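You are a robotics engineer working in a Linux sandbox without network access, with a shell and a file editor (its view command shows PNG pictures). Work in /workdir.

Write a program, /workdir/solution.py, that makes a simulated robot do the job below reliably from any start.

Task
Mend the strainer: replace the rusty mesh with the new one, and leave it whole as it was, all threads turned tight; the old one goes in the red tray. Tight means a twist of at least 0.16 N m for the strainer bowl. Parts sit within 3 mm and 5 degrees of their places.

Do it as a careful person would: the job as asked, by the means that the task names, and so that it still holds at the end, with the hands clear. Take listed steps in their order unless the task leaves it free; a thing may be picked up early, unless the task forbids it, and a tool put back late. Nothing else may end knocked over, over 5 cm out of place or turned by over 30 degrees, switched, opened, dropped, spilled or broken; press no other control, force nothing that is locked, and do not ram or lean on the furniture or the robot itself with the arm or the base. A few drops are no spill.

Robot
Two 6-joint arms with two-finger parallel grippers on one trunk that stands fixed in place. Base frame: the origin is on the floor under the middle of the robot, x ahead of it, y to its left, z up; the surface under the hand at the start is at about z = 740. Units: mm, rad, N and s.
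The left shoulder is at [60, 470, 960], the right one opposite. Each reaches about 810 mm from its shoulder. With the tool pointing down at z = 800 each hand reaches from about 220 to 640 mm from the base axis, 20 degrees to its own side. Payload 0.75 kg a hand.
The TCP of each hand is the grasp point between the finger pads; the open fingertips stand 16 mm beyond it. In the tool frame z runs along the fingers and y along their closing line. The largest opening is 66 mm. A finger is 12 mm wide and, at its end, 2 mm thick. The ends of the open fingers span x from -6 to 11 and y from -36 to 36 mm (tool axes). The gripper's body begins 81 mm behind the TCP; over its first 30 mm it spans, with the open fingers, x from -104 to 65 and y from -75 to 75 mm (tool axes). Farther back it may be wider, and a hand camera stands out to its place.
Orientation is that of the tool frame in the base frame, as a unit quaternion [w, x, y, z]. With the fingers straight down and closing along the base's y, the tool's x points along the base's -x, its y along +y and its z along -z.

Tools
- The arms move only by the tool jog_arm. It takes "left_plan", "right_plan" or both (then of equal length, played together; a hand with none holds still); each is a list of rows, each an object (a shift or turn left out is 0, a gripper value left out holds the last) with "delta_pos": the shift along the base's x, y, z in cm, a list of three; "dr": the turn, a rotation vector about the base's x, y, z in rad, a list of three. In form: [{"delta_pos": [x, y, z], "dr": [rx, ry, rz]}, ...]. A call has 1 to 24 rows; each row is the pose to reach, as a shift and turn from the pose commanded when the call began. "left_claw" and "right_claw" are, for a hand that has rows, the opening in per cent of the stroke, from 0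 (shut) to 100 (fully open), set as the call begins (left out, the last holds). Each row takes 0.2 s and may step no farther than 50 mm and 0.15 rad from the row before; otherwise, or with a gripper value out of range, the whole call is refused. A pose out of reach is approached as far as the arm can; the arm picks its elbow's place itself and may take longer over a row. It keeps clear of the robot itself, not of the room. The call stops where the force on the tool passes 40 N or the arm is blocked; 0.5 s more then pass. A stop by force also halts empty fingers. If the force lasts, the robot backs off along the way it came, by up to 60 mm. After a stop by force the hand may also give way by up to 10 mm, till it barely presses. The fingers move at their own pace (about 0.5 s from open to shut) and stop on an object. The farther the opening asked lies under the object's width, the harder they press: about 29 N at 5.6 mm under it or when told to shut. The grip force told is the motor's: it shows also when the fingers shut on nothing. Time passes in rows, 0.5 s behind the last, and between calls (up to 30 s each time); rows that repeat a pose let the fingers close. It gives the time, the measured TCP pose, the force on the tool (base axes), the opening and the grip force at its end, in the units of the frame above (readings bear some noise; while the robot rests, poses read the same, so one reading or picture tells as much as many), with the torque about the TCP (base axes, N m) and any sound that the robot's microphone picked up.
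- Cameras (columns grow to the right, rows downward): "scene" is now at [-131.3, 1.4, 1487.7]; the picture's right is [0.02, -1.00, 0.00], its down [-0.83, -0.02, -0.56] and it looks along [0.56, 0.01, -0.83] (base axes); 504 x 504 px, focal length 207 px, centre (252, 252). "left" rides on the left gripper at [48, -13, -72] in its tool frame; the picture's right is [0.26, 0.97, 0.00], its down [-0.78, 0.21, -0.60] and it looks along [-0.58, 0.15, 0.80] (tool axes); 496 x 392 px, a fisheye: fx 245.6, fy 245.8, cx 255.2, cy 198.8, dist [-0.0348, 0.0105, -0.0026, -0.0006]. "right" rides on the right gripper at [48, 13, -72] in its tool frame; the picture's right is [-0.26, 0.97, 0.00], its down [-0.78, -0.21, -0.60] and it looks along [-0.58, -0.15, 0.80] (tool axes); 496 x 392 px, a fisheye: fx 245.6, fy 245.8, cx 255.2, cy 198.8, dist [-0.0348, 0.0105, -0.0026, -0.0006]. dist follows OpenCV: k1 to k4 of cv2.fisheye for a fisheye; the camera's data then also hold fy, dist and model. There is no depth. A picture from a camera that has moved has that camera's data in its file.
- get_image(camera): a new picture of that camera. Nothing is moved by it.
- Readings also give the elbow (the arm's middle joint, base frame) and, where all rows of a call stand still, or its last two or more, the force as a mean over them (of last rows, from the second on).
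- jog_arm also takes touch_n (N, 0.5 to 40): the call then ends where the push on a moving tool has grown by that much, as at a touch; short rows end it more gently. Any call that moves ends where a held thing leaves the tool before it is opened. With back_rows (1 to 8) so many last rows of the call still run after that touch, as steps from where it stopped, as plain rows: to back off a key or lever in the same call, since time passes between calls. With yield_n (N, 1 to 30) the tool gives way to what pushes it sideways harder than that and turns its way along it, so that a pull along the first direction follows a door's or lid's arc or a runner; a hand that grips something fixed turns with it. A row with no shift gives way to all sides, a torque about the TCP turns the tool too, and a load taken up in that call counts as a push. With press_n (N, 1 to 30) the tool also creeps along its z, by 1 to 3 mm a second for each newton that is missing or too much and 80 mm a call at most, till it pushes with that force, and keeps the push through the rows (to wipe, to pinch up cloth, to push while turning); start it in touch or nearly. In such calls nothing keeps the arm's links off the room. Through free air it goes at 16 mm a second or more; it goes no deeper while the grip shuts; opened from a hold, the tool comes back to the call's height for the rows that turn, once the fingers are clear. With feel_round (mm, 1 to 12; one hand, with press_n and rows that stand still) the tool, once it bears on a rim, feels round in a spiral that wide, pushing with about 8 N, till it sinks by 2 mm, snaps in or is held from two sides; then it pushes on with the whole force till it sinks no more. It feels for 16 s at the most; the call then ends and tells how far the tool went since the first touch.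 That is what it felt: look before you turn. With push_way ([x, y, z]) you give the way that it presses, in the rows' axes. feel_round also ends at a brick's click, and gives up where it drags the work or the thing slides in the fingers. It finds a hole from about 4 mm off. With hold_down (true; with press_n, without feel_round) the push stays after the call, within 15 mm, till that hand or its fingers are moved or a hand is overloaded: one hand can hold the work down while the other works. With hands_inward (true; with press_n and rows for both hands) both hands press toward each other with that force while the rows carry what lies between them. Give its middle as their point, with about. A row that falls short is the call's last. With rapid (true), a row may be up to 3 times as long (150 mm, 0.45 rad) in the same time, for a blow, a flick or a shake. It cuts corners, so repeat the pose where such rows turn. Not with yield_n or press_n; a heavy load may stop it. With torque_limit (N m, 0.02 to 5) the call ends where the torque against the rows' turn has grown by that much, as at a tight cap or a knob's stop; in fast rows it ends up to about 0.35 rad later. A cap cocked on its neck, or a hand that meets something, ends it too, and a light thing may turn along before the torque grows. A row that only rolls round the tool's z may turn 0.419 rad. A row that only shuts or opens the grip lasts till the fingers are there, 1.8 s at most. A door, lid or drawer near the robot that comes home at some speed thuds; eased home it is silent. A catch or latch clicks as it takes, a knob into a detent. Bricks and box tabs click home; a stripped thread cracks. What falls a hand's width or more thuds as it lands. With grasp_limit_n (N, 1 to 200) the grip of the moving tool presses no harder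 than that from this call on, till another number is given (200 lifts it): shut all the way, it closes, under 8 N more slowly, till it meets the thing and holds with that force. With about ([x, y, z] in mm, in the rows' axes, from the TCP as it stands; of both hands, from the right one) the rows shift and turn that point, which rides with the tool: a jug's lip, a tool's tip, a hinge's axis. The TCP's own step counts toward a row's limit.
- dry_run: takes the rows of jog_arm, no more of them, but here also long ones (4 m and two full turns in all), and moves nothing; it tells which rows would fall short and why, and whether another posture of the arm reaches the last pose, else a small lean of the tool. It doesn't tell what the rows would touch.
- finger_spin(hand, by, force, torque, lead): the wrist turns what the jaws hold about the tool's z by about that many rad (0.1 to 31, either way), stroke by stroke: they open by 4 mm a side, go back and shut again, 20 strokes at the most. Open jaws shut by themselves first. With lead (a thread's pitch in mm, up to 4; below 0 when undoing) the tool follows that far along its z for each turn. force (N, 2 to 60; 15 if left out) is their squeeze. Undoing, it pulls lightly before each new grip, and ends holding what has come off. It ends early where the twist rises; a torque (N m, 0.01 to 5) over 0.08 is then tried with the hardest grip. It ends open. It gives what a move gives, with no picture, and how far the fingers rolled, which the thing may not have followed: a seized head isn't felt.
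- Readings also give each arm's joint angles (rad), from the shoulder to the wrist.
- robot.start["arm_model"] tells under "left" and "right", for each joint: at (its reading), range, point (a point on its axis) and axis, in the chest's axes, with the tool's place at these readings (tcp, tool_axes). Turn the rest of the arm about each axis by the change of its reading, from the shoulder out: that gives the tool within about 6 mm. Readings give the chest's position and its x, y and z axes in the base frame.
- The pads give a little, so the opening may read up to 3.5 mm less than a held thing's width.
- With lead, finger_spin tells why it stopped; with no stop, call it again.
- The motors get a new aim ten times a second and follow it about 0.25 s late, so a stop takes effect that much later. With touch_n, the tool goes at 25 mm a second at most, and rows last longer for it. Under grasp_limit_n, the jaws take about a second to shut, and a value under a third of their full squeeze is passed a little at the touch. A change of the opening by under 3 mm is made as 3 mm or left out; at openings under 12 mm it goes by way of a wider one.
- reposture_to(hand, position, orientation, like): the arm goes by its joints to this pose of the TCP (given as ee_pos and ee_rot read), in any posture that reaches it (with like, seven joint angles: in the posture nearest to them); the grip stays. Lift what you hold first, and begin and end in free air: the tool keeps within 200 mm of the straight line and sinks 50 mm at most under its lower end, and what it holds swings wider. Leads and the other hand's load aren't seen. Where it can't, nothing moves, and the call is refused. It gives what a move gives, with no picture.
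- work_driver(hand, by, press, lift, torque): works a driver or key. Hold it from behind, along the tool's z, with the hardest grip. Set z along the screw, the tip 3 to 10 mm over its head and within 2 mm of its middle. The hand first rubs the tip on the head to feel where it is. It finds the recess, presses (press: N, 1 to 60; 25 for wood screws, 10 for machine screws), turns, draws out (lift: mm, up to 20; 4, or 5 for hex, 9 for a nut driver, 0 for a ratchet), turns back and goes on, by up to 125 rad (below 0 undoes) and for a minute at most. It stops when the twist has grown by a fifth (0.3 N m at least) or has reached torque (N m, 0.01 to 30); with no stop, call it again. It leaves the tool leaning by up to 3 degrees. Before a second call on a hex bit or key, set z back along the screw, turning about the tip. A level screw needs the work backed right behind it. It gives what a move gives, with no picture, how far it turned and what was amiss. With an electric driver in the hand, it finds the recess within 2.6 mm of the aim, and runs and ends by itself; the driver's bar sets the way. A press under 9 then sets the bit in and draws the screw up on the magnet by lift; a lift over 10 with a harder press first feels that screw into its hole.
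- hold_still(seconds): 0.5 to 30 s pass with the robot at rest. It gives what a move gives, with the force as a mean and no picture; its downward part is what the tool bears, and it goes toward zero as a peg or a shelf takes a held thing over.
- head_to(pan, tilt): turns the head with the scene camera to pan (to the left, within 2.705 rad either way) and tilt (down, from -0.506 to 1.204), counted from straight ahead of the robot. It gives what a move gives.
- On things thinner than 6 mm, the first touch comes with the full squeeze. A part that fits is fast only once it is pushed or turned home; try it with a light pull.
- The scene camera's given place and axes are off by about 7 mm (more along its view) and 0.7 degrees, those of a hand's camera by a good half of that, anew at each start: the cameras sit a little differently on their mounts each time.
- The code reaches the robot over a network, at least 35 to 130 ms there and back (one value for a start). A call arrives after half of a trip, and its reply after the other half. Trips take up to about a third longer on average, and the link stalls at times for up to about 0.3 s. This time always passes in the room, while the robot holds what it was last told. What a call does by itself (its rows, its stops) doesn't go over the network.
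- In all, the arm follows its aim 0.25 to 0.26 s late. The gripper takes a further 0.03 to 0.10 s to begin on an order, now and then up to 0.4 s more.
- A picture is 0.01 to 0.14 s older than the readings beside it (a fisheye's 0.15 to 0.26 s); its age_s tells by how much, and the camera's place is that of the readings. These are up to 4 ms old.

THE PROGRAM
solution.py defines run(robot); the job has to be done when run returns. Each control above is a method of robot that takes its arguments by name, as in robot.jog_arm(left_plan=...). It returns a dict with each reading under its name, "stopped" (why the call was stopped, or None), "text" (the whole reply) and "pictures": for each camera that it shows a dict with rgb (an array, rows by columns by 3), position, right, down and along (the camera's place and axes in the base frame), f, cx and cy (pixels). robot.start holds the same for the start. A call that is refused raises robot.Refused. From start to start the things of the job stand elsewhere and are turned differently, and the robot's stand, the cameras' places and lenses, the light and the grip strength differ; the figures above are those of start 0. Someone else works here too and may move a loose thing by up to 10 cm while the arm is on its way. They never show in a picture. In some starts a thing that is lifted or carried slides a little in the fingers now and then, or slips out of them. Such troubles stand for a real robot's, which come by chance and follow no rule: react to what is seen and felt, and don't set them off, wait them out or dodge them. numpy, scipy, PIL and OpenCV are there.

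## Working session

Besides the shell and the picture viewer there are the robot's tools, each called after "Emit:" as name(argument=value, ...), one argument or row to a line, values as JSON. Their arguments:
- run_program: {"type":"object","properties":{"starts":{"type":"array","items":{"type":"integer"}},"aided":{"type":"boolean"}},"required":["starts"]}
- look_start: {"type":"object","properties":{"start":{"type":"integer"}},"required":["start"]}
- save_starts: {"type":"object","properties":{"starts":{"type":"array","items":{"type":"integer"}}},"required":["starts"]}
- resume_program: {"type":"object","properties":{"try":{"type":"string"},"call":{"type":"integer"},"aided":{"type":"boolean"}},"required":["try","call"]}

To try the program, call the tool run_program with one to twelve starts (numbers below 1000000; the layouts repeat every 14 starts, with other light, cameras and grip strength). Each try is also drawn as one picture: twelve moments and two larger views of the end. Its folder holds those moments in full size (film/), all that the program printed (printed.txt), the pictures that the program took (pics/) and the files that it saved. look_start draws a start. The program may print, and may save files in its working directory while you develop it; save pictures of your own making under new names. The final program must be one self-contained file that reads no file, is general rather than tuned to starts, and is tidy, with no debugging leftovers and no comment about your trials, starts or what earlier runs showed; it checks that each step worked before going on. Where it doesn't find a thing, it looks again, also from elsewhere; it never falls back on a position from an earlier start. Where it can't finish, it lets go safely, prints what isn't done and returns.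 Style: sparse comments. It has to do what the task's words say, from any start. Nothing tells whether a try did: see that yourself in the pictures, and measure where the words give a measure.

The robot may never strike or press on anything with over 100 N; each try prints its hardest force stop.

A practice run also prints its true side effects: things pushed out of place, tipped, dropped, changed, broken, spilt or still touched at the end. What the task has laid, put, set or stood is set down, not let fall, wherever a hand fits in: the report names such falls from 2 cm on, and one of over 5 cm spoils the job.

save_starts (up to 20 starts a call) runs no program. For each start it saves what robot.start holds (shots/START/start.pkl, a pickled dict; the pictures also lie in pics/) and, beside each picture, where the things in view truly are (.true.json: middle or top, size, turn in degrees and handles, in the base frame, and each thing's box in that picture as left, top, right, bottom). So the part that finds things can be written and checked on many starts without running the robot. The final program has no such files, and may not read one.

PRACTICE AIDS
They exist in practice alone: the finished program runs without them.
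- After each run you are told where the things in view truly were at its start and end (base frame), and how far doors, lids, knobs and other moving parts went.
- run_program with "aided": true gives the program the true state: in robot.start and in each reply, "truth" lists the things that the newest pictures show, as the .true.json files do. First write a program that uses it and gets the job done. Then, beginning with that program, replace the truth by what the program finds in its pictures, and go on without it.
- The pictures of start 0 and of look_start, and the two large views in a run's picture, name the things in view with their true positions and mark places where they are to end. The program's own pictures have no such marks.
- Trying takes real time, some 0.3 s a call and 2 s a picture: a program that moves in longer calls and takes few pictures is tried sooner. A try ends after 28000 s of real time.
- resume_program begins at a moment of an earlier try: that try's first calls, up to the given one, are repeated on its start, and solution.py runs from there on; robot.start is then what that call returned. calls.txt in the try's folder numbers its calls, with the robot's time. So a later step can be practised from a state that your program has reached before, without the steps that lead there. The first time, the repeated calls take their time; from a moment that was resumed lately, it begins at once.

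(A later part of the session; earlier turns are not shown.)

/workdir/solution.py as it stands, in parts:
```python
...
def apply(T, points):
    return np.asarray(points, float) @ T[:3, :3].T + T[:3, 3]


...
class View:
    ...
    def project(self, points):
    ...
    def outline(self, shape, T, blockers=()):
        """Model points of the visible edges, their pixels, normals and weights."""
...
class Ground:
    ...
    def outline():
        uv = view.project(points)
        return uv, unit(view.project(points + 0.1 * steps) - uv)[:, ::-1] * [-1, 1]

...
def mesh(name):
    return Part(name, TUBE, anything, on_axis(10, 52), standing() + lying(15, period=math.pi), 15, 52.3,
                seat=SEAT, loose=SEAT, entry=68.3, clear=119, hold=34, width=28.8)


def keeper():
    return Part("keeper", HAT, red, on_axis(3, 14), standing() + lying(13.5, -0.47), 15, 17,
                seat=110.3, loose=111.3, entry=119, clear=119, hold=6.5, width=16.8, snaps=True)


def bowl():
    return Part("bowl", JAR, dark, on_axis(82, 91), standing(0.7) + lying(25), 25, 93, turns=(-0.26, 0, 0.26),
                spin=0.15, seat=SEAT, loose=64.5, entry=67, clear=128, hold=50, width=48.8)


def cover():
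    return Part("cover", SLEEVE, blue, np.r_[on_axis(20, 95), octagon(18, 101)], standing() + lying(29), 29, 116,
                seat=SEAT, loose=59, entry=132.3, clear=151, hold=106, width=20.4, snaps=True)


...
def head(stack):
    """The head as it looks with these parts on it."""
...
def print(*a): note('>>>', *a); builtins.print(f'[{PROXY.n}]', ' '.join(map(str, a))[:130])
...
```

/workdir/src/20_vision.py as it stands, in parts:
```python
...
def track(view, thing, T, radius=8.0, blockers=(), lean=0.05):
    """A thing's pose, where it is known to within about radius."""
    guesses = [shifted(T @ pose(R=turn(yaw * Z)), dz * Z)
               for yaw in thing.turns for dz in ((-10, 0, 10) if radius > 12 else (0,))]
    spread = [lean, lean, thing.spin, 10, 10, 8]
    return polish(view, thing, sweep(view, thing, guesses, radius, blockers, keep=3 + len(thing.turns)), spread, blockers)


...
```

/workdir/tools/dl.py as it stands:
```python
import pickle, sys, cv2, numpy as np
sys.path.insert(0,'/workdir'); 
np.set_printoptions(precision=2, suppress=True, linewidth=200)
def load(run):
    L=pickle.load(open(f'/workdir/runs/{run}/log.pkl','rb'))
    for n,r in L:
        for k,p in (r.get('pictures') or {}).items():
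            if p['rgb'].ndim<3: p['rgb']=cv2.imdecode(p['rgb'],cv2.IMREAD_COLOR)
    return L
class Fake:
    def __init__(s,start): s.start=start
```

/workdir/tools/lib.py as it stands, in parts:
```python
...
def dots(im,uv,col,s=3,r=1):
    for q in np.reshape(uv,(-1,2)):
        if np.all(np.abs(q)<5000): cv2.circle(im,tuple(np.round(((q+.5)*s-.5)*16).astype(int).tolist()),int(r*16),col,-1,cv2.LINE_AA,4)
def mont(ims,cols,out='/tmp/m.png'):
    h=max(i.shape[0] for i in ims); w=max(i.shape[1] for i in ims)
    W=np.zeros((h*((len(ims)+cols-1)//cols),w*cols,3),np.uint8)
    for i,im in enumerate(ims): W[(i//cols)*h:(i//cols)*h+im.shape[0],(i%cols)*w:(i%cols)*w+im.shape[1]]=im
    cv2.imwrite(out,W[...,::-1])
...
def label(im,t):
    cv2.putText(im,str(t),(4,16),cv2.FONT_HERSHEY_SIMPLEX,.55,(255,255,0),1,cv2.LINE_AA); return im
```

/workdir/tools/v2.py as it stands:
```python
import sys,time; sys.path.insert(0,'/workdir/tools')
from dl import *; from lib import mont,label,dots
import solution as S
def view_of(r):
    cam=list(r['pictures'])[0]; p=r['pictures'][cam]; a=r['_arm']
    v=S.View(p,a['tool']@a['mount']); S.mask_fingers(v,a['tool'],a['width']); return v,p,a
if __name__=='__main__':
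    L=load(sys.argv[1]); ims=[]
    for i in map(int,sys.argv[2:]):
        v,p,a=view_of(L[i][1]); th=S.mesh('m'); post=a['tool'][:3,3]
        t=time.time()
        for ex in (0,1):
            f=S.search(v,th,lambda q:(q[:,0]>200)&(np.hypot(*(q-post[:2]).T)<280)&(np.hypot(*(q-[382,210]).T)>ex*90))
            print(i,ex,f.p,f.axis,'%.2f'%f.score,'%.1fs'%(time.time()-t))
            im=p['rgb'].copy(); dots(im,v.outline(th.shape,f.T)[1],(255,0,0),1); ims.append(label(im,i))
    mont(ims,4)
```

```bash
cd /workdir && cat > tools/v4.py <<'E'
"""pictures with the program's beliefs drawn: head (green), held (red). usage: v4.py run zoom idx..."""
import sys,time; sys.path.insert(0,'/workdir/tools')
from dl import *; from lib import mont,label,dots
from v2 import view_of
import solution as S
def parts(): return {p.name:p for p in (S.cover(),S.bowl(),S.keeper(),S.mesh('rusty mesh'),S.mesh('new mesh'))}
def after(L,i):
    for n,r in L[i+1:]:
        if '_arm' in r: return r['_arm']
if __name__=='__main__':
    L=load(sys.argv[1]); z=float(sys.argv[2]); ims=[]; P=parts()
    for i in map(int,sys.argv[3:]):
        v,p,a=view_of(L[i][1]); b=after(L,i) or a
        im=cv2.resize(p['rgb'],None,fx=z,fy=z,interpolation=cv2.INTER_CUBIC)
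        if not __import__('os').environ.get('RAW'):
            dots(im,v.outline(S.head([P[n] for n in a['stack']]).shape,b['H'])[1],(0,255,0),z,.6)
            if a['held'] and b['grasp'] is not None: dots(im,v.outline(P[a['held']].shape,a['tool']@b['grasp'])[1],(255,0,0),z,.6)
        c=v.project(S.apply(a['tool'],[3,0,30]))*z; x=int(np.clip(c[0]-248,0,im.shape[1]-496)); y=int(np.clip(c[1]-260,0,im.shape[0]-392))
        ims.append(label(im[y:y+392,x:x+496].copy(),i))
    mont(ims,3 if len(ims) in (3,5,6,9) else min(4,len(ims)))
E
python3 tools/v4.py 025_start0 1.6 130 133 136 144 148 150; sed -n '/^\[130 /,/^\[159 /p' runs/025_start0/notes.txt | cut -c1-120; python3 - <<'E'
import sys; sys.path.insert(0,'/workdir/tools')
from dl import *
L=load('025_start0')
for i in range(131,158):
    n,r=L[i]
    if n=='jog_arm': print(i,len(r['_call'][1].get('right_plan',[])),r['_call'][1].get('right_claw'),r['right_ee_pos'],r['right_grip_width'],r['right_joint angles'][-1],r['right_ft_force'],r['right_moment'],[(t['name'][-4:],t['centre'],t['yaw'],t['tilt']) for t in r.get('truth',[]) if t['name'][-4:] in('head','bowl')])
    else: print(i,[(t['name'][-4:],t['centre'],t['yaw'],t['tilt']) for t in r.get('truth',[]) if t['name'][-4:] in('head','bowl')])
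E
```

```text
[130 204s] head [ 435.4 -106.5  741.1] [-0.3 -0.1 57.3] 0.611 8
[130 204s] align [ 0.7 -0.7  0.7] 0.496
[132 206s] gripped 48.8
[133 206s] held [12.7  0.2 66.9] [-11.8   0.4 -56.1] 0.447
[133 206s] held [12.7  0.2 67.2] [-11.8   0.4 -56.1] 0.451
[133 206s] head [ 436.  -106.7  741.3] [-0.3  0.2 57.3] 0.601 8
[133 206s] rel bowl [ 3.6  0.5 55.2] [-3.2  0.9]
[134 208s] pull 1 3.35
[135 210s] pull 2 6.66
[136 210s] held [12.7 -1.  65.7] [ -9.7   1.2 -56.5] 0.454
[136 210s] head [ 435.8 -107.4  740.3] [-0.5  0.9 57.3] 0.654 8
[136 210s] rel bowl [ 1.3 -0.2 64.3] [-4.6  1.8]
[136 210s] >>> While taking off the bowl: the bowl does not come off.
[144 220s] head [ 435.5 -107.   743.1] [ 0.1  0.3 57.3] 0.624 8
[144 220s] align [ 0.6 -0.5 -8.9] 0.588
[148 227s] head [ 433.8 -106.7  740.6] [-0.2 -1.2 57.3] 0.606 8
[148 227s] align [-1.4 -2.2 -0.2] 0.469
[150 229s] head [ 434.5 -107.5  741.6] [-0.4 -0.9 57.3] 0.604 8
[150 229s] align [-0.3  0.6  4.9] 0.749
[153 233s] loosen 0.86
[154 236s] !! {'stopped': 'stopped in row 10 (right hand): the held thing left the tool; the commanded pose is now the m
[154 236s] >>> While taking off the bowl: the right arm was stopped: stopped in row 10 (right hand): the held thing left
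[159 244s] head [ 394.7 -120.4  724.2] [ 0.6  0.1 57.3] 0.394 130
131 1 None [439.1, -100.3, 861.3] 66.0 0.012 [1.2, 1.4, 0.4] [-0.08, -0.01, 0.06] [('head', [438.0, -96.0, 799.0], -75.0, 0), ('bowl', [438.0, -96.0, 851.0], 127.0, 0)]
132 2 0.0 [440.0, -100.5, 861.4] 48.8 0.014 [1.0, -0.8, -0.3] [0.1, -0.07, 0.02] [('head', [438.0, -96.0, 799.0], -75.0, 0), ('bowl', [438.0, -96.0, 851.0], 127.0, 0)]
133 [('head', [438.0, -96.0, 799.0], -75.0, 0), ('bowl', [438.0, -96.0, 851.0], 127.0, 0)]
134 6 None [439.4, -100.8, 864.9] 48.8 0.014 [0.3, 0.2, -6.8] [0.18, -0.18, 0.01] [('head', [438.0, -96.0, 799.0], -75.0, 0), ('bowl', [438.0, -96.0, 854.0], 127.0, 1)]
135 6 None [438.6, -101.6, 868.2] 48.8 0.012 [11.2, 11.1, -3.8] [-0.15, 0.11, 0.01] [('head', [438.0, -96.0, 799.0], -75.0, 0), ('bowl', [437.0, -97.0, 858.0], 127.0, 1)]
136 [('head', [438.0, -96.0, 799.0], -75.0, 0), ('bowl', [437.0, -97.0, 858.0], 127.0, 1)]
137 1 None [438.4, -101.8, 868.2] 48.8 0.012 [0.4, -0.2, -1.5] [0.0, -0.06, 0.0] [('head', [438.0, -96.0, 799.0], -75.0, 0), ('bowl', [437.0, -97.0, 858.0], 127.0, 1)]
138 2 100.0 [438.4, -101.9, 868.2] 65.6 0.012 [-3.7, -3.8, -1.6] [0.15, -0.18, 0.03] [('head', [438.0, -96.0, 799.0], -75.0, 0), ('bowl', [438.0, -96.0, 851.0], 127.0, 0)]
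139 10 None [438.5, -102.3, 927.9] 65.6 0.01 [1.2, 2.0, -6.8] [0.13, -0.19, 0.03] [('head', [438.0, -96.0, 799.0], -75.0, 0), ('bowl', [438.0, -96.0, 851.0], 127.0, 0)]
140 2 100.0 [438.5, -102.3, 927.9] 65.6 0.01 [0.9, 2.0, -6.7] [0.1, -0.22, 0.03] [('head', [438.0, -96.0, 799.0], -75.0, 0), ('bowl', [438.0, -96.0, 851.0], 127.0, 0)]
141 6 None [438.4, -102.1, 952.3] 65.6 0.007 [2.2, 1.9, -5.8] [0.16, -0.22, 0.01] [('head', [438.0, -96.0, 799.0], -75.0, 0), ('bowl', [438.0, -96.0, 851.0], 127.0, 0)]
142 2 100.0 [438.4, -102.1, 952.3] 65.6 0.007 [2.8, 1.3, -6.2] [0.07, -0.21, 0.01] [('head', [438.0, -96.0, 799.0], -75.0, 0), ('bowl', [438.0, -96.0, 851.0], 127.0, 0)]
143 7 None [440.6, -99.4, 939.6] 65.6 -0.005 [-12.9, -12.3, -3.8] [0.11, -0.28, -0.01] [('head', [438.0, -96.0, 799.0], -75.0, 0), ('bowl', [438.0, -96.0, 851.0], 127.0, 0)]
144 [('head', [438.0, -96.0, 799.0], -75.0, 0), ('bowl', [438.0, -96.0, 851.0], 127.0, 0)]
145 12 None [442.6, -99.3, 860.5] 65.6 -0.002 [0.5, 1.8, 3.8] [-0.22, 0.14, 0.03] [('head', [438.0, -96.0, 799.0], -75.0, 0), ('bowl', [438.0, -96.0, 851.0], 127.0, 0)]
146 2 100.0 [442.6, -99.3, 860.5] 65.6 -0.002 [0.8, 2.1, 3.7] [-0.24, 0.09, 0.06] [('head', [438.0, -96.0, 799.0], -75.0, 0), ('bowl', [438.0, -96.0, 851.0], 127.0, 0)]
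147 8 None [440.6, -100.4, 857.6] 65.6 2.794 [-5.7, -5.3, 0.5] [0.04, -0.15, 0.0] [('head', [438.0, -96.0, 799.0], -75.0, 0), ('bowl', [438.0, -96.0, 851.0], 127.0, 0)]
148 [('head', [438.0, -96.0, 799.0], -75.0, 0), ('bowl', [438.0, -96.0, 851.0], 127.0, 0)]
149 6 None [439.7, -103.5, 853.5] 65.6 2.794 [14.3, 14.6, -2.7] [-0.2, 0.12, -0.01] [('head', [438.0, -96.0, 799.0], -75.0, 0), ('bowl', [438.0, -96.0, 851.0], 127.0, 0)]
150 [('head', [438.0, -96.0, 799.0], -75.0, 0), ('bowl', [438.0, -96.0, 851.0], 127.0, 0)]
151 1 None [440.1, -102.9, 852.2] 65.6 2.794 [11.3, 11.3, -1.8] [-0.18, 0.15, 0.03] [('head', [438.0, -96.0, 799.0], -75.0, 0), ('bowl', [438.0, -96.0, 851.0], 127.0, 0)]
152 2 0.0 [439.0, -102.5, 852.0] 48.8 2.794 [10.7, 10.3, -0.4] [-0.19, 0.4, 0.02] [('head', [438.0, -96.0, 799.0], -75.0, 0), ('bowl', [438.0, -96.0, 851.0], 127.0, 0)]
153 8 None [439.7, -103.4, 852.1] 49.2 2.487 [5.6, 7.0, -0.3] [0.18, -0.07, -0.86] [('head', [438.0, -96.0, 799.0], -74.0, 0), ('bowl', [438.0, -96.0, 851.0], 129.0, 0)]
154 18 None [434.8, -90.4, 855.9] 0.0 -0.23 [3.7, 3.2, -1.1] [-0.26, 0.25, -0.06] [('head', [398.0, -111.0, 800.0], -50.0, 1), ('bowl', [397.0, -112.0, 851.0], 111.0, 1)]
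155 2 100.0 [436.3, -88.9, 855.9] 65.8 -0.223 [4.6, 4.9, 0.7] [-0.15, 0.17, -0.03] [('head', [398.0, -111.0, 799.0], -50.0, 0), ('bowl', [398.0, -111.0, 850.0], 114.0, 0)]
156 12 None [435.2, -90.0, 954.4] 65.8 -0.225 [2.7, 2.3, -6.2] [0.13, -0.25, 0.02] [('head', [398.0, -111.0, 799.0], -50.0, 0), ('bowl', [398.0, -111.0, 850.0], 114.0, 0)]
157 2 100.0 [435.2, -90.0, 954.4] 65.8 -0.225 [1.6, 1.9, -6.2] [0.1, -0.26, 0.02] [('head', [398.0, -111.0, 799.0], -50.0, 0), ('bowl', [398.0, -111.0, 850.0], 114.0, 0)]
```

View /tmp/m.png

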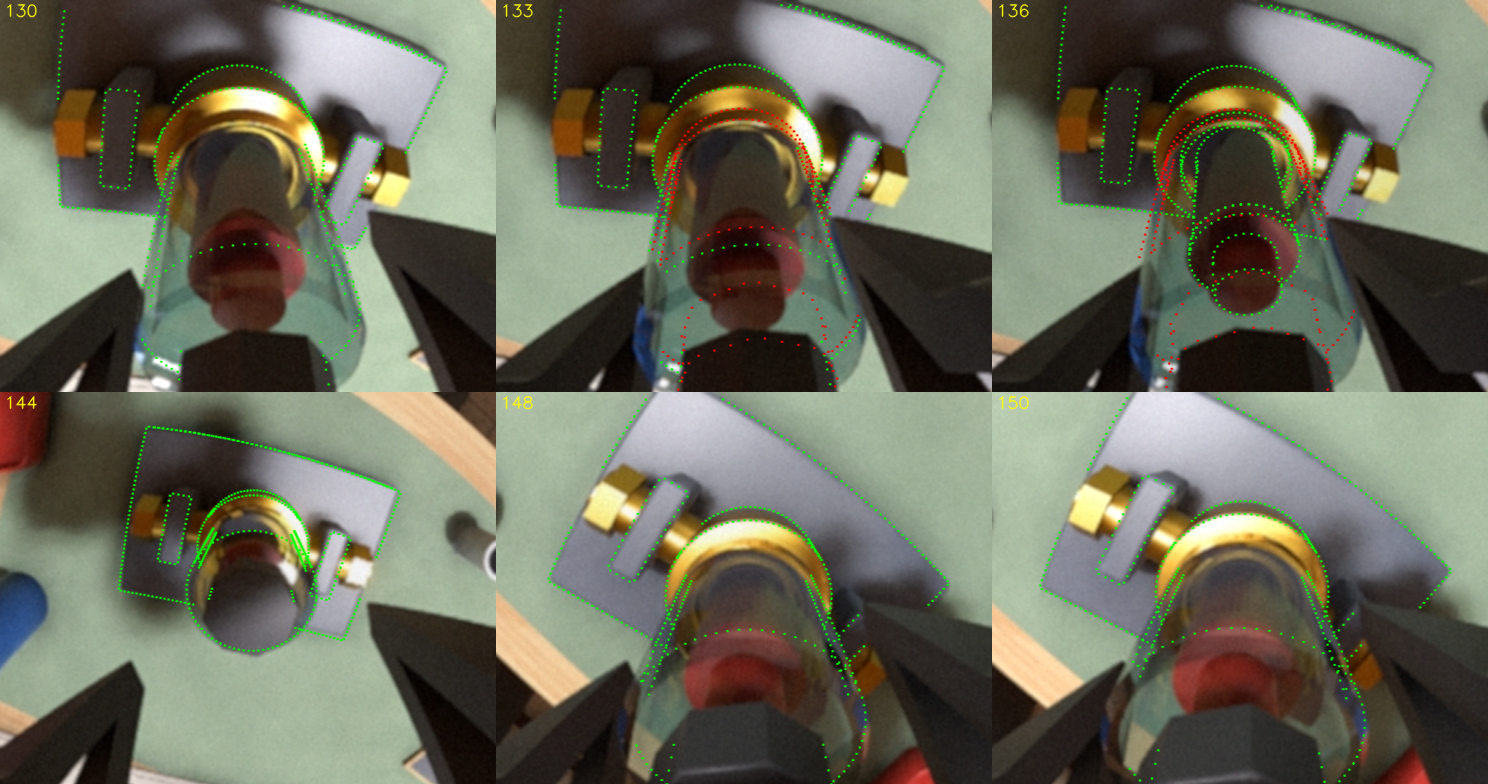

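```bash
cd /workdir && sed -n '/taking off the keeper/,/putting the rusty/p' runs/025_start1/notes.txt | grep -v -E '\] (head)' | cut -c1-110 | head -50; echo ......; sed -n '/=== pressing on the keeper/,$p' runs/025_start1/notes.txt | grep -v -E '\] (head|align)' | cut -c1-110 | head -84
```

```text
[138 224s] ===== taking off the keeper
[141 228s] align [-1.2  0.3 -7.2] 0.175
[143 231s] align [-0.7  0.3 -1.6] 0.242
[145 232s] align [ 0.5 -0.3  0.9] 0.125
[147 234s] gripped 27.8
[147 234s] >>> While taking off the keeper: the fingers missed the keeper.
[152 241s] align [ -0.1  -0.2 -11.2] 0.217
[154 244s] align [-0.3 -0.2 -0.8] 0.205
[156 246s] gripped 16.3
[157 246s] held [ 5.6 -0.3 22.6] [-15.8   0.4 -55.1] 0.669
[157 246s] held [ 5.6 -0.3 22.6] [-16.2   0.4 -55. ] 0.67
[157 246s] rel keeper [  0.8   0.9 110.4] [2.2 0.9]
[158 248s] pull 1 -0.201
[159 249s] pull 2 -0.31
[160 250s] pull 3 -0.311
[161 251s] pull 4 -0.308
[162 252s] pull 5 -0.19
[163 253s] !! {'heard': 'pop'}
[163 253s] pull 6 27.7
[164 253s] held [ 7.7 -0.1 21.8] [-21.6  -1.  -53.1] 0.736
[164 253s] rel keeper [  9.1   1.2 138.2] [ 4.1 -0.6]
[164 253s] park [ 330. -100.  740.] 0
[166 258s] held [ 7.4 -0.2 22.3] [-21.3  -0.6 -53.2] 0.716
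[168 262s] down 0 1.08
[169 264s] down 3 2.61
[173 268s] keeper [330.5 -99.6 739.4] [-0.3  0.1 57.3] 0.8 0.76
[173 268s] TRUE (strainer head (493.0 -144.0 799.0) -162.0 0)
[173 268s] ===== putting the rusty mesh in the tray
......
[294 400s] ===== pressing on the keeper
[297 404s] keeper [ 329.8 -100.2  740.3] [ 0.3 -0.1 57.3] 0.795 0.746
[299 406s] keeper [329.7 -99.8 740.1] [ 0.6  0.8 57.3] 0.805 0.76
[301 408s] keeper [329.5 -99.9 740.2] [ 0.6  1.  57.3] 0.758 0.688
[303 411s] gripped 16.3
[304 411s] held [ 3.6 -0.2 22.7] [-15.   -0.1 -55.3] 0.717
[308 417s] held [ 3.5 -0.2 22.9] [-14.8  -1.  -55.3] 0.719
[308 417s] rel keeper [  0.9   1.8 132.5] [ 0.1 -0.8]
[310 419s] held [ 3.4 -0.2 22.9] [-14.   -1.6 -55.5] 0.725
[310 419s] rel keeper [  0.5   1.6 123.4] [-0.9 -0.1]
[312 421s] held [ 3.4 -0.2 22.9] [-13.9  -1.8 -55.6] 0.733
[312 421s] rel keeper [  0.6   1.7 118. ] [-1.  -0.3]
[314 422s] held [ 3.9 -0.2 22.7] [-16.6  -1.5 -54.8] 0.756
[314 422s] rel keeper [  0.3   1.8 118. ] [1.5 0. ]
[316 424s] held [ 3.9 -0.2 22.7] [-16.6  -1.  -54.8] 0.764
[316 424s] rel keeper [  0.3   1.7 117.9] [1.5 0.5]
[318 426s] held [ 3.9 -0.1 22.6] [-16.3  -2.1 -54.9] 0.753
[318 426s] rel keeper [ -1.2   1.3 120.7] [ 0.2 -0.4]
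[320 428s] held [ 3.8 -0.1 22.7] [-15.6  -2.  -55.1] 0.782
[320 428s] rel keeper [  0.5   0.8 124. ] [-0.6  0.8]
[322 430s] held [ 3.8 -0.3 22.8] [-16.2   0.3 -54.9] 0.801
[322 430s] rel keeper [  0.6   1.3 117.8] [-0.3  3.2]
[324 432s] held [ 3.7 -0.5 22.9] [-16.3   1.  -54.9] 0.798
[324 432s] rel keeper [  0.6   1.  116. ] [-0.3  3.9]
[326 434s] held [ 3.8 -0.4 22.9] [-16.2   0.8 -54.9] 0.776
[326 434s] rel keeper [  0.9   1.  115.3] [-0.2  3.7]
[328 436s] held [ 3.8 -0.4 22.8] [-16.4   0.7 -54.9] 0.783
[328 436s] rel keeper [  0.8   1.1 114.5] [-0.   3.6]
[330 438s] held [ 3.9 -0.3 22.7] [-17.    0.3 -54.7] 0.712
[330 438s] rel keeper [ -1.4   2.2 123.3] [1.2 0.4]
[332 440s] held [ 4.  -0.3 22.7] [-17.3  -0.  -54.6] 0.725
[332 440s] rel keeper [ -2.4   2.4 119.6] [1.3 0.1]
[334 441s] held [ 4.2 -0.1 22.4] [-17.8  -1.3 -54.4] 0.731
[334 441s] rel keeper [ -0.9   1.9 119.6] [ 1.6 -1.2]
[336 443s] held [ 4.  -0.2 22.5] [-17.5  -1.2 -54.5] 0.729
[336 443s] rel keeper [ -0.6   1.6 117.4] [ 1.  -1.1]
[338 445s] held [ 4.  -0.2 22.6] [-17.5  -0.8 -54.5] 0.723
[338 445s] rel keeper [ -0.3   1.3 117. ] [ 0.9 -0.7]
[340 447s] held [ 4.  -0.1 22.6] [-17.1  -1.5 -54.7] 0.726
[340 447s] rel keeper [  1.3   0.9 123.5] [-0.  -0.3]
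[342 449s] held [ 4.1  0.1 22.4] [-17.1  -2.3 -54.7] 0.718
[342 449s] rel keeper [  2.7   1.8 120.3] [-0.5 -1. ]
[344 451s] held [ 4.2 -0.  22.4] [-17.7  -1.7 -54.5] 0.75
[344 451s] rel keeper [  3.7   1.6 120.2] [-0.4 -0.4]
[346 453s] held [ 4.3 -0.  22.3] [-18.   -1.9 -54.4] 0.727
[346 453s] rel keeper [  3.8   1.9 120.4] [-0.2 -0.7]
[348 455s] held [ 4.1 -0.1 22.5] [-17.1  -2.1 -54.6] 0.769
[348 455s] rel keeper [  1.2   2.9 123.3] [-0.8  0.2]
[350 457s] held [ 4.1 -0.1 22.5] [-17.2  -2.  -54.6] 0.751
[350 457s] rel keeper [  1.    2.9 119.2] [-1.1  0.5]
[352 458s] held [ 4.2 -0.1 22.5] [-17.5  -1.8 -54.5] 0.747
[352 458s] rel keeper [  0.4   2.7 118.2] [-0.8  0.8]
[354 460s] held [ 4.1 -0.1 22.6] [-17.6  -1.2 -54.5] 0.745
[354 460s] rel keeper [  0.6   2.7 118.1] [-0.7  1.4]
[356 462s] held [ 4.1 -0.  22.5] [-17.2  -2.3 -54.6] 0.769
[356 462s] rel keeper [ -0.1   0.4 123.7] [-0.2 -0.2]
[358 464s] held [ 4.2  0.  22.4] [-17.6  -2.5 -54.5] 0.73
[358 464s] rel keeper [  1.1   1.7 119.2] [-0.1 -0.9]
[360 466s] held [ 4.3  0.  22.3] [-18.2  -2.1 -54.3] 0.714
[360 466s] rel keeper [  1.1   1.9 119.1] [ 0.4 -0.9]
[362 468s] held [ 4.4  0.  22.3] [-18.3  -2.1 -54.3] 0.723
[362 468s] rel keeper [  1.    1.9 119.2] [ 0.5 -0.9]
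[362 468s] >>> While pressing on the keeper: the keeper does not go on.
[364 471s] park [390. -40. 740.] 0
[366 475s] held [ 3.7 -0.4 23.3] [-16.9   0.5 -54.7] 0.755
[368 479s] down 0 1.71
[369 480s] down 3 1.9
[370 482s] down 6 5.09
[374 486s] keeper [391.2 -38.  739.2] [ 0.7  0.5 57.3] 0.821 0.774
[379 496s] keeper [391.6 -38.3 739.3] [ 0.2  0.8 57.3] 0.816 0.754
[381 498s] keeper [391.5 -38.1 739.3] [ 0.1  1.  57.3] 0.826 0.802
[383 500s] keeper [391.6 -38.5 739.5] [ 0.3  0.6 57.3] 0.815 0.78
[385 501s] keeper [391.5 -38.2 739.2] [-0.1  1.  57.3] 0.807 0.772
[387 503s] keeper [391.4 -37.9 739.1] [ 0.1  0.9 57.3] 0.803 0.763
[389 504s] keeper [391.6 -38.  739.6] [-0.   0.9 57.3] 0.803 0.747
[391 507s] gripped 27.8
[391 507s] >>> While pressing on the keeper: the fingers missed the keeper.
[396 516s] keeper [391.2 -39.6 739.4] [ 0.9  0.3 57.3] 0.818 0.764
[398 518s] keeper [391.5 -39.4 739.2] [ 0.3  0.  57.3] 0.831 0.779
[400 520s] keeper [391.3 -39.7 739.2] [ 0.2  0.6 57.3] 0.797 0.742
[402 522s] gripped 16.3
[403 522s] held [ 6.5 -0.1 23.1] [-18.5  -0.2 -54.2] 0.822
[407 529s] held [ 6.8 -0.1 22.7] [-19.9  -1.2 -53.7] 0.721
[407 529s] rel keeper [ -1.    2.2 131.2] [ 1.6 -0.4]
```

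```bash
cd /workdir && sed -n '/^\[308 /,/^\[350 /p' runs/025_start1/notes.txt | grep -v held | cut -c1-110 | head -48;  python3 tools/v4.py 025_start1 3 157 310 314 328 350 356
```

```text
[308 417s] head [ 508.  -155.1  738.7] [-0.2  0.5 57.3] 0.764 8
[308 417s] rel keeper [  0.9   1.8 132.5] [ 0.1 -0.8]
[308 417s] align [-0.1 -0.8 -1.5] 1.34
[310 419s] head [ 508.3 -155.   738.9] [-0.3  0.5 57.3] 0.762 8
[310 419s] rel keeper [  0.5   1.6 123.4] [-0.9 -0.1]
[310 419s] align [-0.2 -0.4  0.6] 1.19
[312 421s] head [ 507.9 -154.9  739.1] [-0.1  0.5 57.3] 0.76 8
[312 421s] rel keeper [  0.6   1.7 118. ] [-1.  -0.3]
[314 422s] head [ 508.2 -154.9  739.1] [-0.1  0.6 57.3] 0.765 8
[314 422s] rel keeper [  0.3   1.8 118. ] [1.5 0. ]
[316 424s] head [ 508.2 -154.9  739.1] [-0.1  0.5 57.3] 0.759 8
[316 424s] rel keeper [  0.3   1.7 117.9] [1.5 0.5]
[318 426s] head [ 508.2 -154.9  738.9] [-0.3  0.6 57.3] 0.749 8
[318 426s] rel keeper [ -1.2   1.3 120.7] [ 0.2 -0.4]
[318 426s] align [1.  1.  3.3] 1.18
[320 428s] head [ 508.  -155.   738.9] [-0.2  0.6 57.3] 0.755 8
[320 428s] rel keeper [  0.5   0.8 124. ] [-0.6  0.8]
[320 428s] align [-0.4  0.3  0. ] 0.721
[322 430s] head [ 508.2 -155.2  739.2] [-0.2  0.6 57.3] 0.762 8
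[322 430s] rel keeper [  0.6   1.3 117.8] [-0.3  3.2]
[324 432s] head [ 508.1 -154.9  739.5] [-0.2  0.5 57.3] 0.757 8
[324 432s] rel keeper [  0.6   1.  116. ] [-0.3  3.9]
[326 434s] head [ 507.8 -155.2  739.3] [-0.1  0.6 57.3] 0.754 8
[326 434s] rel keeper [  0.9   1.  115.3] [-0.2  3.7]
[328 436s] head [ 507.9 -155.2  739.2] [-0.1  0.7 57.3] 0.76 8
[328 436s] rel keeper [  0.8   1.1 114.5] [-0.   3.6]
[330 438s] head [ 508.  -154.5  738.7] [-0.2  0.4 57.3] 0.75 8
[330 438s] rel keeper [ -1.4   2.2 123.3] [1.2 0.4]
[330 438s] align [ 0.8 -1.   0.7] 1.09
[332 440s] head [ 508.4 -155.   739.3] [-0.1  0.5 57.3] 0.756 8
[332 440s] rel keeper [ -2.4   2.4 119.6] [1.3 0.1]
[334 441s] head [ 508.3 -154.9  738.9] [-0.2  0.6 57.3] 0.758 8
[334 441s] rel keeper [ -0.9   1.9 119.6] [ 1.6 -1.2]
[336 443s] head [ 508.1 -155.2  739.1] [-0.1  0.7 57.3] 0.74 8
[336 443s] rel keeper [ -0.6   1.6 117.4] [ 1.  -1.1]
[338 445s] head [ 508.1 -154.9  739.3] [-0.1  0.5 57.3] 0.738 8
[338 445s] rel keeper [ -0.3   1.3 117. ] [ 0.9 -0.7]
[340 447s] head [ 508.2 -155.   738.8] [-0.3  0.6 57.3] 0.761 8
[340 447s] rel keeper [  1.3   0.9 123.5] [-0.  -0.3]
[340 447s] align [0.1 0.7 0.5] 1.01
[342 449s] head [ 508.2 -155.2  739.2] [-0.3  0.6 57.3] 0.766 8
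[342 449s] rel keeper [  2.7   1.8 120.3] [-0.5 -1. ]
[344 451s] head [ 508.3 -155.2  739.3] [-0.3  0.5 57.3] 0.745 8
[344 451s] rel keeper [  3.7   1.6 120.2] [-0.4 -0.4]
[346 453s] head [ 508.1 -155.2  739. ] [-0.2  0.5 57.3] 0.765 8
[346 453s] rel keeper [  3.8   1.9 120.4] [-0.2 -0.7]
[348 455s] head [ 508.  -155.1  739.4] [-0.2  0.5 57.3] 0.773 8
[348 455s] rel keeper [  1.2   2.9 123.3] [-0.8  0.2]
```

View /tmp/m.png

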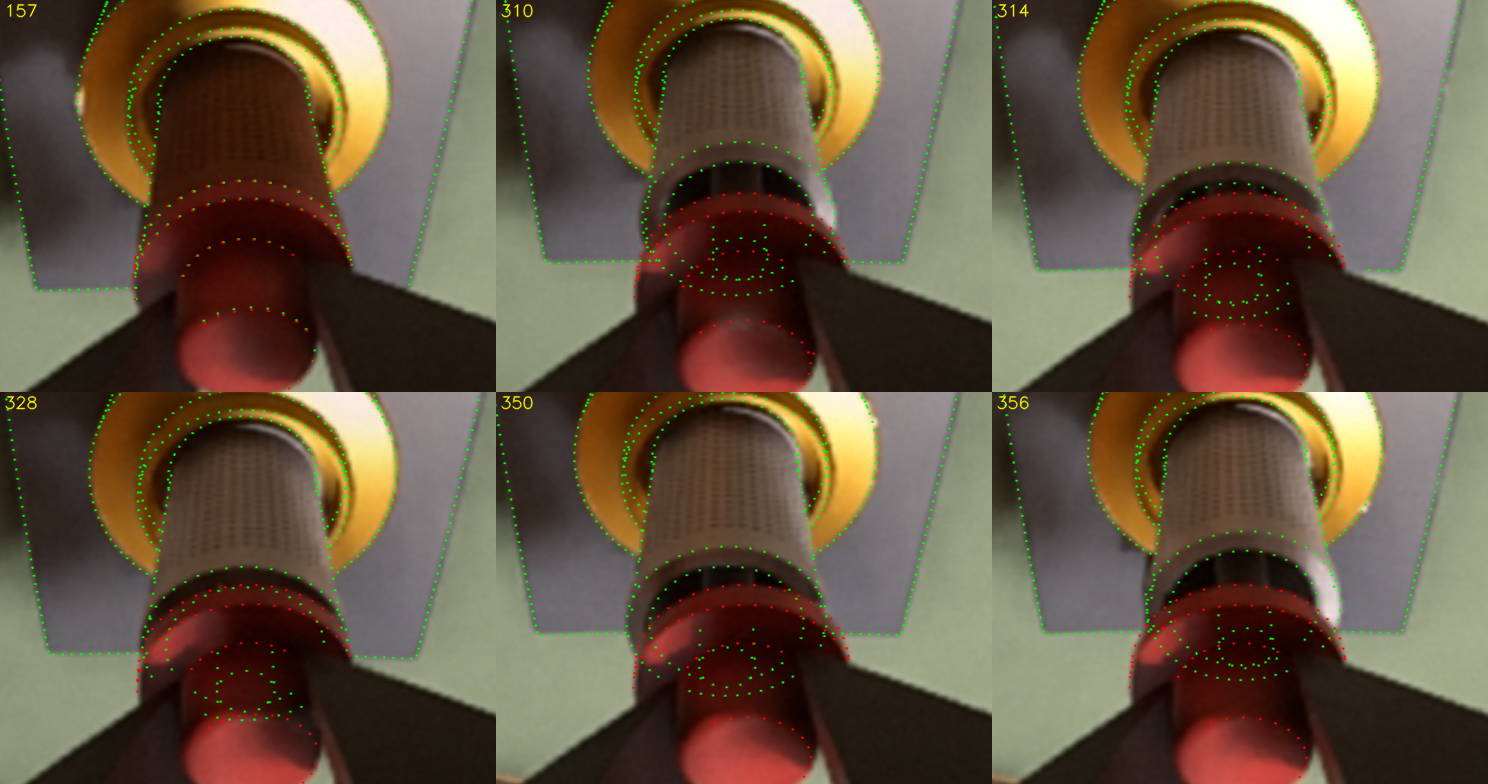

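```bash
cd /workdir && sed -n '/=== fetching/,/^\[66 /p' runs/025_start3/notes.txt | cut -c1-130; python3 - <<'E'
import sys; sys.path.insert(0,'/workdir/tools')
from dl import *
L=load('025_start3')
last=None
for i in range(23,66):
    n,r=L[i]
    t=[(t['centre'],t['yaw'],t['tilt']) for t in r.get('truth',[]) if t['name']=='new mesh']
    if n=='jog_arm' or t!=last: print(i,n[:3],r.get('left_ee_pos'),r.get('left_grip_width'),t if t!=last else '')
    last=t
print([i for i in range(23,66) if L[i][0]=='get_image'])
E
```

```text
[23 45s] ===== fetching the new mesh
[27 52s] search new mesh [360. 230. 740.] [328.4 199.2 753.4] [-1.  -0.2 -0. ] 0.777
[30 58s] search new mesh [302.7 194.5 753.1] [327.6 199.1 754.5] [-1.  -0.1 -0. ] 0.712
[33 65s] new mesh [275.8 197.7 734.9] [56.7  7.9  1.2] 0.845 0.799
[33 65s] align [ -3.    2.  -10.9] 0.635
[35 67s] new mesh [276.3 199.1 729.1] [56.8  7.3  2.1] 0.847 0.787
[35 67s] align [-0.1  1.3 -1.1] 0.558
[37 70s] new mesh [276.2 201.6 723.6] [56.8  7.5  1.8] 0.854 0.785
[37 70s] align [-2.2  2.8 -0.5] 0.413
[39 71s] new mesh [277.9 203.3 707.5] [56.7  7.8  3.1] 0.8 0.698
[39 71s] align [ 1.1  1.6 -0. ] 0.319
[41 73s] new mesh [276.7 202.5 712. ] [56.8  7.3  2.2] 0.842 0.771
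[41 73s] align [-0.  -1.   0.1] 0.465
[43 75s] gripped 28.2
[44 75s] held [18.5 -1.1 59.3] [-46.7   3.2 -33.1] 0.822
[45 77s] park [290.  80. 740.] 0
[48 86s] held [19.2 -1.1 58.4] [-46.8   2.6 -33. ] 0.83
[48 86s] >>> While fetching the new mesh: the left arm cannot reach [273. 106. 805.].
[48 86s] park [ 310. -160.  740.] 0.7
[50 90s] held [21.5 -1.  55.2] [-46.8   2.7 -33. ] 0.826
[56 107s] down 0 71.5
[58 109s] !! {'heard': 'thud, thud, thud, thud'}
[60 111s] new mesh [ 291.6 -166.4  825.1] [ 0.2  0.1 57.3] 0.115 0.0982
[60 111s] >>> While fetching the new mesh: the new mesh is not where it was.
[66 122s] search new mesh [ 297.8 -143.2  839.2] [379.9  54.6 756.1] [ 0.9 -0.5 -0. ] 0.566
23 get None None [([288.0, 210.0, 754.0], -82.0, 90)]
24 jog [345.9, 390.4, 1006.2] 66.0 
25 jog [345.9, 390.4, 1006.2] 66.0 
26 jog [281.9, 299.6, 922.0] 66.0 
28 jog [281.9, 299.6, 922.0] 66.0 
29 jog [264.6, 246.2, 866.2] 66.0 
31 jog [264.8, 245.5, 865.5] 53.0 
32 jog [310.3, 219.4, 808.5] 53.0 
34 jog [307.6, 221.2, 798.7] 53.0 
36 jog [309.3, 221.8, 754.9] 53.0 
38 jog [307.6, 224.9, 754.4] 52.9 
40 jog [307.6, 226.4, 754.3] 52.9 
42 jog [307.6, 226.4, 754.2] 52.8 
43 jog [307.7, 226.6, 754.2] 28.2 [([285.0, 218.0, 755.0], -78.0, 90)]
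45 jog [307.4, 226.5, 792.9] 28.2 [([284.0, 218.0, 794.0], -77.0, 90)]
46 jog [268.2, 121.1, 887.2] 28.2 [([252.0, 136.0, 873.0], 146.0, 125)]
47 jog [264.0, 116.6, 874.4] 28.2 [([259.0, 127.0, 852.0], 137.0, 164)]
48 get None None [([259.0, 127.0, 853.0], 137.0, 164)]
49 jog [281.4, -116.2, 1028.6] 28.2 [([273.0, -118.0, 1017.0], 168.0, 163)]
51 jog [281.3, -116.7, 1018.0] 28.2 [([272.0, -112.0, 990.0], 170.0, 160)]
52 jog [281.5, -116.0, 1015.1] 28.2 [([272.0, -111.0, 987.0], 170.0, 160)]
53 jog [281.2, -114.8, 1040.8] 28.2 [([272.0, -112.0, 1013.0], 169.0, 162)]
54 jog [278.1, -113.3, 938.5] 28.2 [([269.0, -106.0, 910.0], 168.0, 163)]
55 jog [273.2, -116.8, 887.1] 28.2 [([267.0, -109.0, 857.0], 166.0, 167)]
56 jog [273.5, -123.0, 872.3] 28.2 [([268.0, -116.0, 843.0], 165.0, 169)]
57 jog [269.1, -104.5, 930.0] 28.2 [([260.0, -98.0, 902.0], 165.0, 164)]
58 jog [268.6, -103.9, 929.1] 49.2 [([364.0, -249.0, 28.0], -90.0, 105)]
59 jog [266.1, -84.6, 956.6] 49.2 [([159.0, -114.0, 15.0], 97.0, 90)]
61 jog [266.1, -84.6, 956.6] 66.0 [([158.0, -111.0, 14.0], 97.0, 90)]
62 jog [260.7, -71.9, 1007.5] 66.0 
63 jog [260.7, -71.9, 1007.5] 66.0 
64 jog [358.7, 413.9, 1055.4] 66.0 
65 jog [358.7, 413.9, 1055.4] 66.0 
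[23, 27, 30, 33, 35, 37, 39, 41, 44, 48, 50, 60]
```

```bash
cd /workdir && cat > tools/v5.py <<'E'
import sys,time; sys.path.insert(0,'/workdir/tools')
from v4 import *
L=load(sys.argv[1]); name=sys.argv[2]; z=float(sys.argv[3]); ims=[]; P=parts()
for i in map(int,sys.argv[4:]):
    v,p,a=view_of(L[i][1]); b=after(L,i) or a
    im=cv2.resize(p['rgb'],None,fx=z,fy=z,interpolation=cv2.INTER_CUBIC); T=b['parts'][name]
    if a['held']==name: T=a['tool']@b['grasp']
    if T is None: T=after(L,i+3)['parts'][name]
    uv=v.outline(P[name].shape,T)[1]; dots(im,uv,(255,0,0),z,.7)
    c=uv.mean(0)*z; x=int(np.clip(c[0]-248,0,im.shape[1]-496)); y=int(np.clip(c[1]-196,0,im.shape[0]-392))
    ims.append(label(im[y:y+392,x:x+496].copy(),i))
mont(ims,3 if len(ims) in (3,5,6,9) else min(4,len(ims)))
E
python3 tools/v5.py 025_start3 "new mesh" 1.7 30 33 37 41 44 48; python3 - <<'E'
import sys; sys.path.insert(0,'/workdir/tools')
from dl import *
L=load('025_start3')
for i in range(43,58):
    n,r=L[i]
    if n=='jog_arm': print(i,len(r['_call'][1].get('left_plan',[])),r['left_joint angles'],r['left_ft_force'],r['text'].split('\n')[-1][:150])
E
```

```text
43 2 [0.586, 0.71, 0.0, 1.733, 0.356, 1.232, 0.469] [1.6, -1.0, -0.8] head pan, tilt: [-0.002, 1.002]
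45 8 [0.586, 0.618, 0.0, 1.742, 0.346, 1.312, 0.501] [8.1, -5.2, -8.0] head pan, tilt: [-0.002, 1.002]
46 24 [1.059, 0.304, 0.0, 1.759, -0.059, 1.105, 0.021] [-4.0, 7.9, 0.0] head pan, tilt: [-0.002, 1.002]
47 15 [1.091, 0.082, 0.0, 2.328, -0.979, 0.11, 0.935] [4.6, -7.5, -2.4] head pan, tilt: [-0.002, 1.002]
49 23 [1.391, 0.953, 0.0, 0.281, -0.6, 1.573, 0.768] [-1.3, 7.8, -0.9] head pan, tilt: [-0.002, 1.002]
51 24 [1.391, 0.944, 0.0, 0.333, -0.6, 1.55, 0.784] [3.1, -16.8, 0.5] head pan, tilt: [-0.002, 1.002]
52 4 [1.391, 0.913, 0.0, 0.407, -0.602, 1.515, 0.808] [3.5, -22.5, 2.2] head pan, tilt: [-0.002, 1.002]
53 24 [1.391, 0.934, 0.0, 0.279, -0.6, 1.573, 0.766] [1.1, -0.6, 1.1] head pan, tilt: [-0.002, 1.002]
54 24 [1.4, 0.782, 0.0, 0.927, -0.682, 1.152, 1.042] [3.0, -21.6, -0.5] head pan, tilt: [-0.002, 1.002]
55 24 [1.414, 0.782, 0.0, 1.14, -0.841, 0.92, 1.279] [-0.1, -3.0, 3.5] head pan, tilt: [-0.002, 1.002]
56 8 [1.414, 0.81, 0.0, 1.147, -0.883, 0.869, 1.339] [-0.3, -0.5, 3.4] head pan, tilt: [-0.002, 1.002]
57 2 [1.398, 0.684, 0.0, 1.136, -0.7, 0.986, 1.117] [0.5, -1.9, -6.3] head pan, tilt: [-0.002, 1.002]
```

View /tmp/m.png

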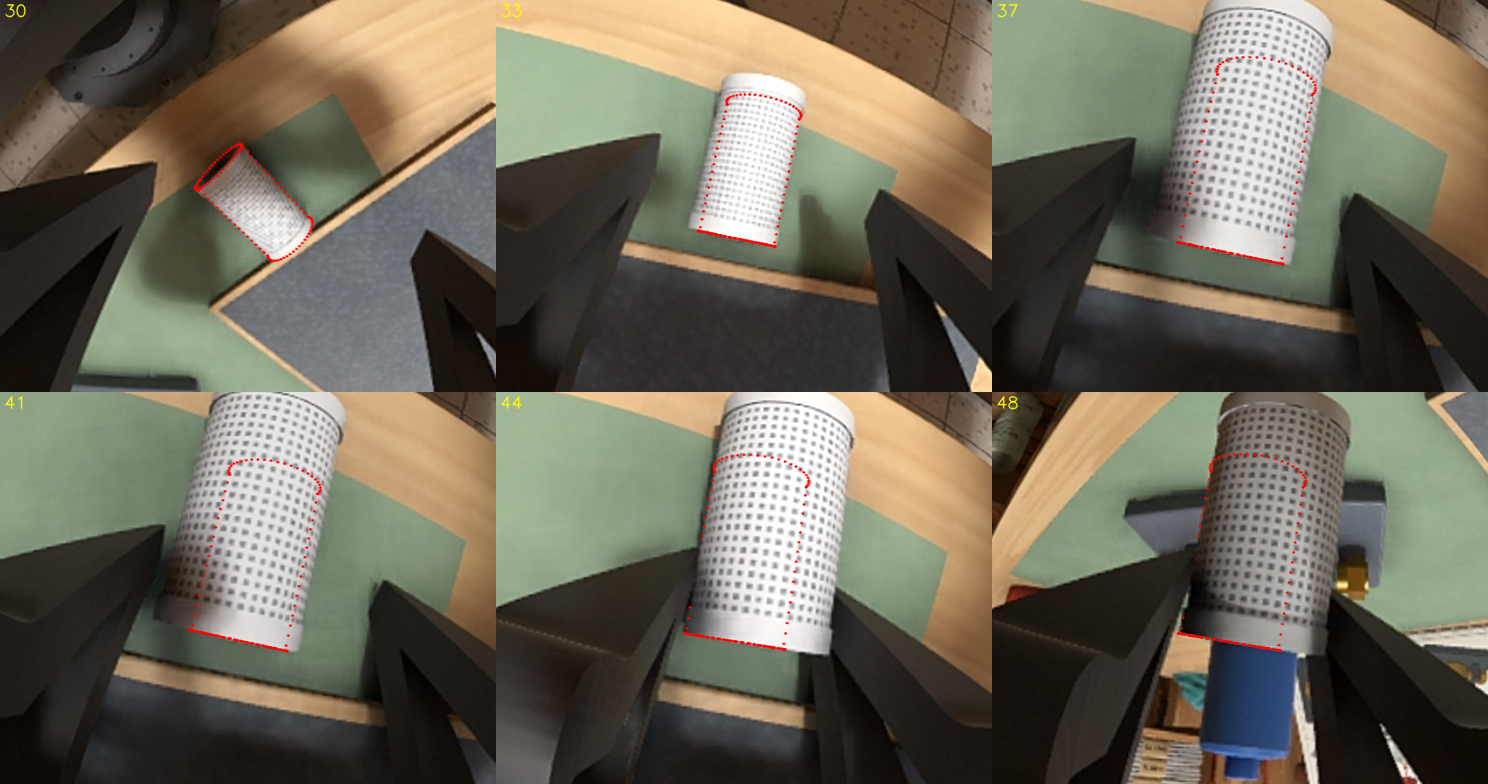

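```bash
cd /workdir
cat > tools/v6.py <<'E'
import sys,time; sys.path.insert(0,'/workdir/tools')
from v4 import *
import copy
def closed(v,k):
    w=copy.copy(v); w.rgb=cv2.morphologyEx(v.rgb,cv2.MORPH_CLOSE,cv2.getStructuringElement(cv2.MORPH_ELLIPSE,(k,k))); w._response=None; return w
L=load('025_start3'); m=S.mesh('m'); ims=[]
T0=L[33][1]['_arm']['parts']['new mesh']
for k in (1,5,7,9):
    T=T0
    for i in (33,35,37,39,41):
        v,p,a=view_of(L[i][1]); w=closed(v,k); f=S.track(w,m,T,20,lean=.08); T=f.T
        print(k,i,f.p,f.axis*57.3,'%.2f %.2f'%(f.score,f.weakest))
        if i==41: im=w.rgb.astype(np.uint8).copy(); dots(im,v.outline(m.shape,T)[1],(255,0,0),1,.7); ims.append(label(im,k))
mont(ims,4)
L=load('024_start5')
for i in (33,35,209,213,215):
    v,p,a=view_of(L[i][1])
    for k in (1,7):
        f=S.track(closed(v,k),m,a['parts']['new mesh'],20,lean=.02); print(k,i,f.p,f.axis*57.3,'%.2f %.2f'%(f.score,f.weakest))
E
python3 tools/v6.py
```

```text
1 33 [275.8 197.7 734.9] [56.7  7.9  1.2] 0.85 0.80
1 35 [276.3 199.1 729.1] [56.8  7.3  2.1] 0.85 0.79
1 37 [276.2 201.6 723.6] [56.8  7.5  1.8] 0.85 0.78
1 39 [277.9 203.3 707.5] [56.7  7.8  3.1] 0.80 0.70
1 41 [276.7 202.5 712. ] [56.8  7.3  2.2] 0.84 0.77
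5 33 [275.8 194.6 753.7] [56.8  7.2  1.1] 0.79 0.64
5 35 [275.3 194.6 754.5] [56.9  6.9 -0.6] 0.74 0.65
5 37 [276.1 197.4 742.7] [56.8  7.4  1.9] 0.78 0.77
5 39 [276.7 196.9 744.7] [56.7  7.5  3. ] 0.75 0.75
5 41 [276.  194.2 755. ] [56.8  7.1  2.2] 0.74 0.53
7 33 [275.7 194.6 753.6] [56.8  7.1  1.1] 0.77 0.61
7 35 [275.3 194.5 754.5] [56.9  7.  -0.7] 0.73 0.63
7 37 [276.1 197.4 742.8] [56.8  7.3  1.9] 0.77 0.76
7 39 [276.7 196.9 744.4] [56.7  7.4  3. ] 0.75 0.74
7 41 [276.  194.2 754.9] [56.8  7.2  2.2] 0.72 0.51
9 33 [275.8 194.6 753.6] [56.8  7.2  1.1] 0.76 0.58
9 35 [275.3 194.8 754.3] [56.9  6.7 -0.6] 0.71 0.60
9 37 [276.1 197.3 743.3] [56.8  7.4  1.9] 0.77 0.77
9 39 [276.7 196.9 744.3] [56.7  7.4  3. ] 0.75 0.74
9 41 [276.  194.2 754.9] [56.8  7.1  2.2] 0.71 0.48
1 33 [382.3 210.5 751.1] [-0.2 -0.3 57.3] 0.86 0.83
7 33 [382.7 210.3 750.7] [-0.4 -0.2 57.3] 0.85 0.82
1 35 [382.1 210.5 751.1] [-0.2  0.  57.3] 0.79 0.76
7 35 [382.5 210.3 751. ] [-0.4  0.1 57.3] 0.78 0.75
1 209 [414.5  -5.2 737.3] [-0.3 -0.  57.3] 0.85 0.85
7 209 [414.2  -5.1 737.3] [ 0.  -0.2 57.3] 0.81 0.80
1 213 [413.7  -5.6 738. ] [-0.1  0.1 57.3] 0.75 0.72
7 213 [413.6  -5.4 737.9] [ 0.  -0.1 57.3] 0.72 0.69
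1 215 [413.7  -5.5 737.7] [-0.1  0.1 57.3] 0.75 0.69
7 215 [413.6  -5.4 737.6] [ 0.1  0.2 57.3] 0.71 0.64
```

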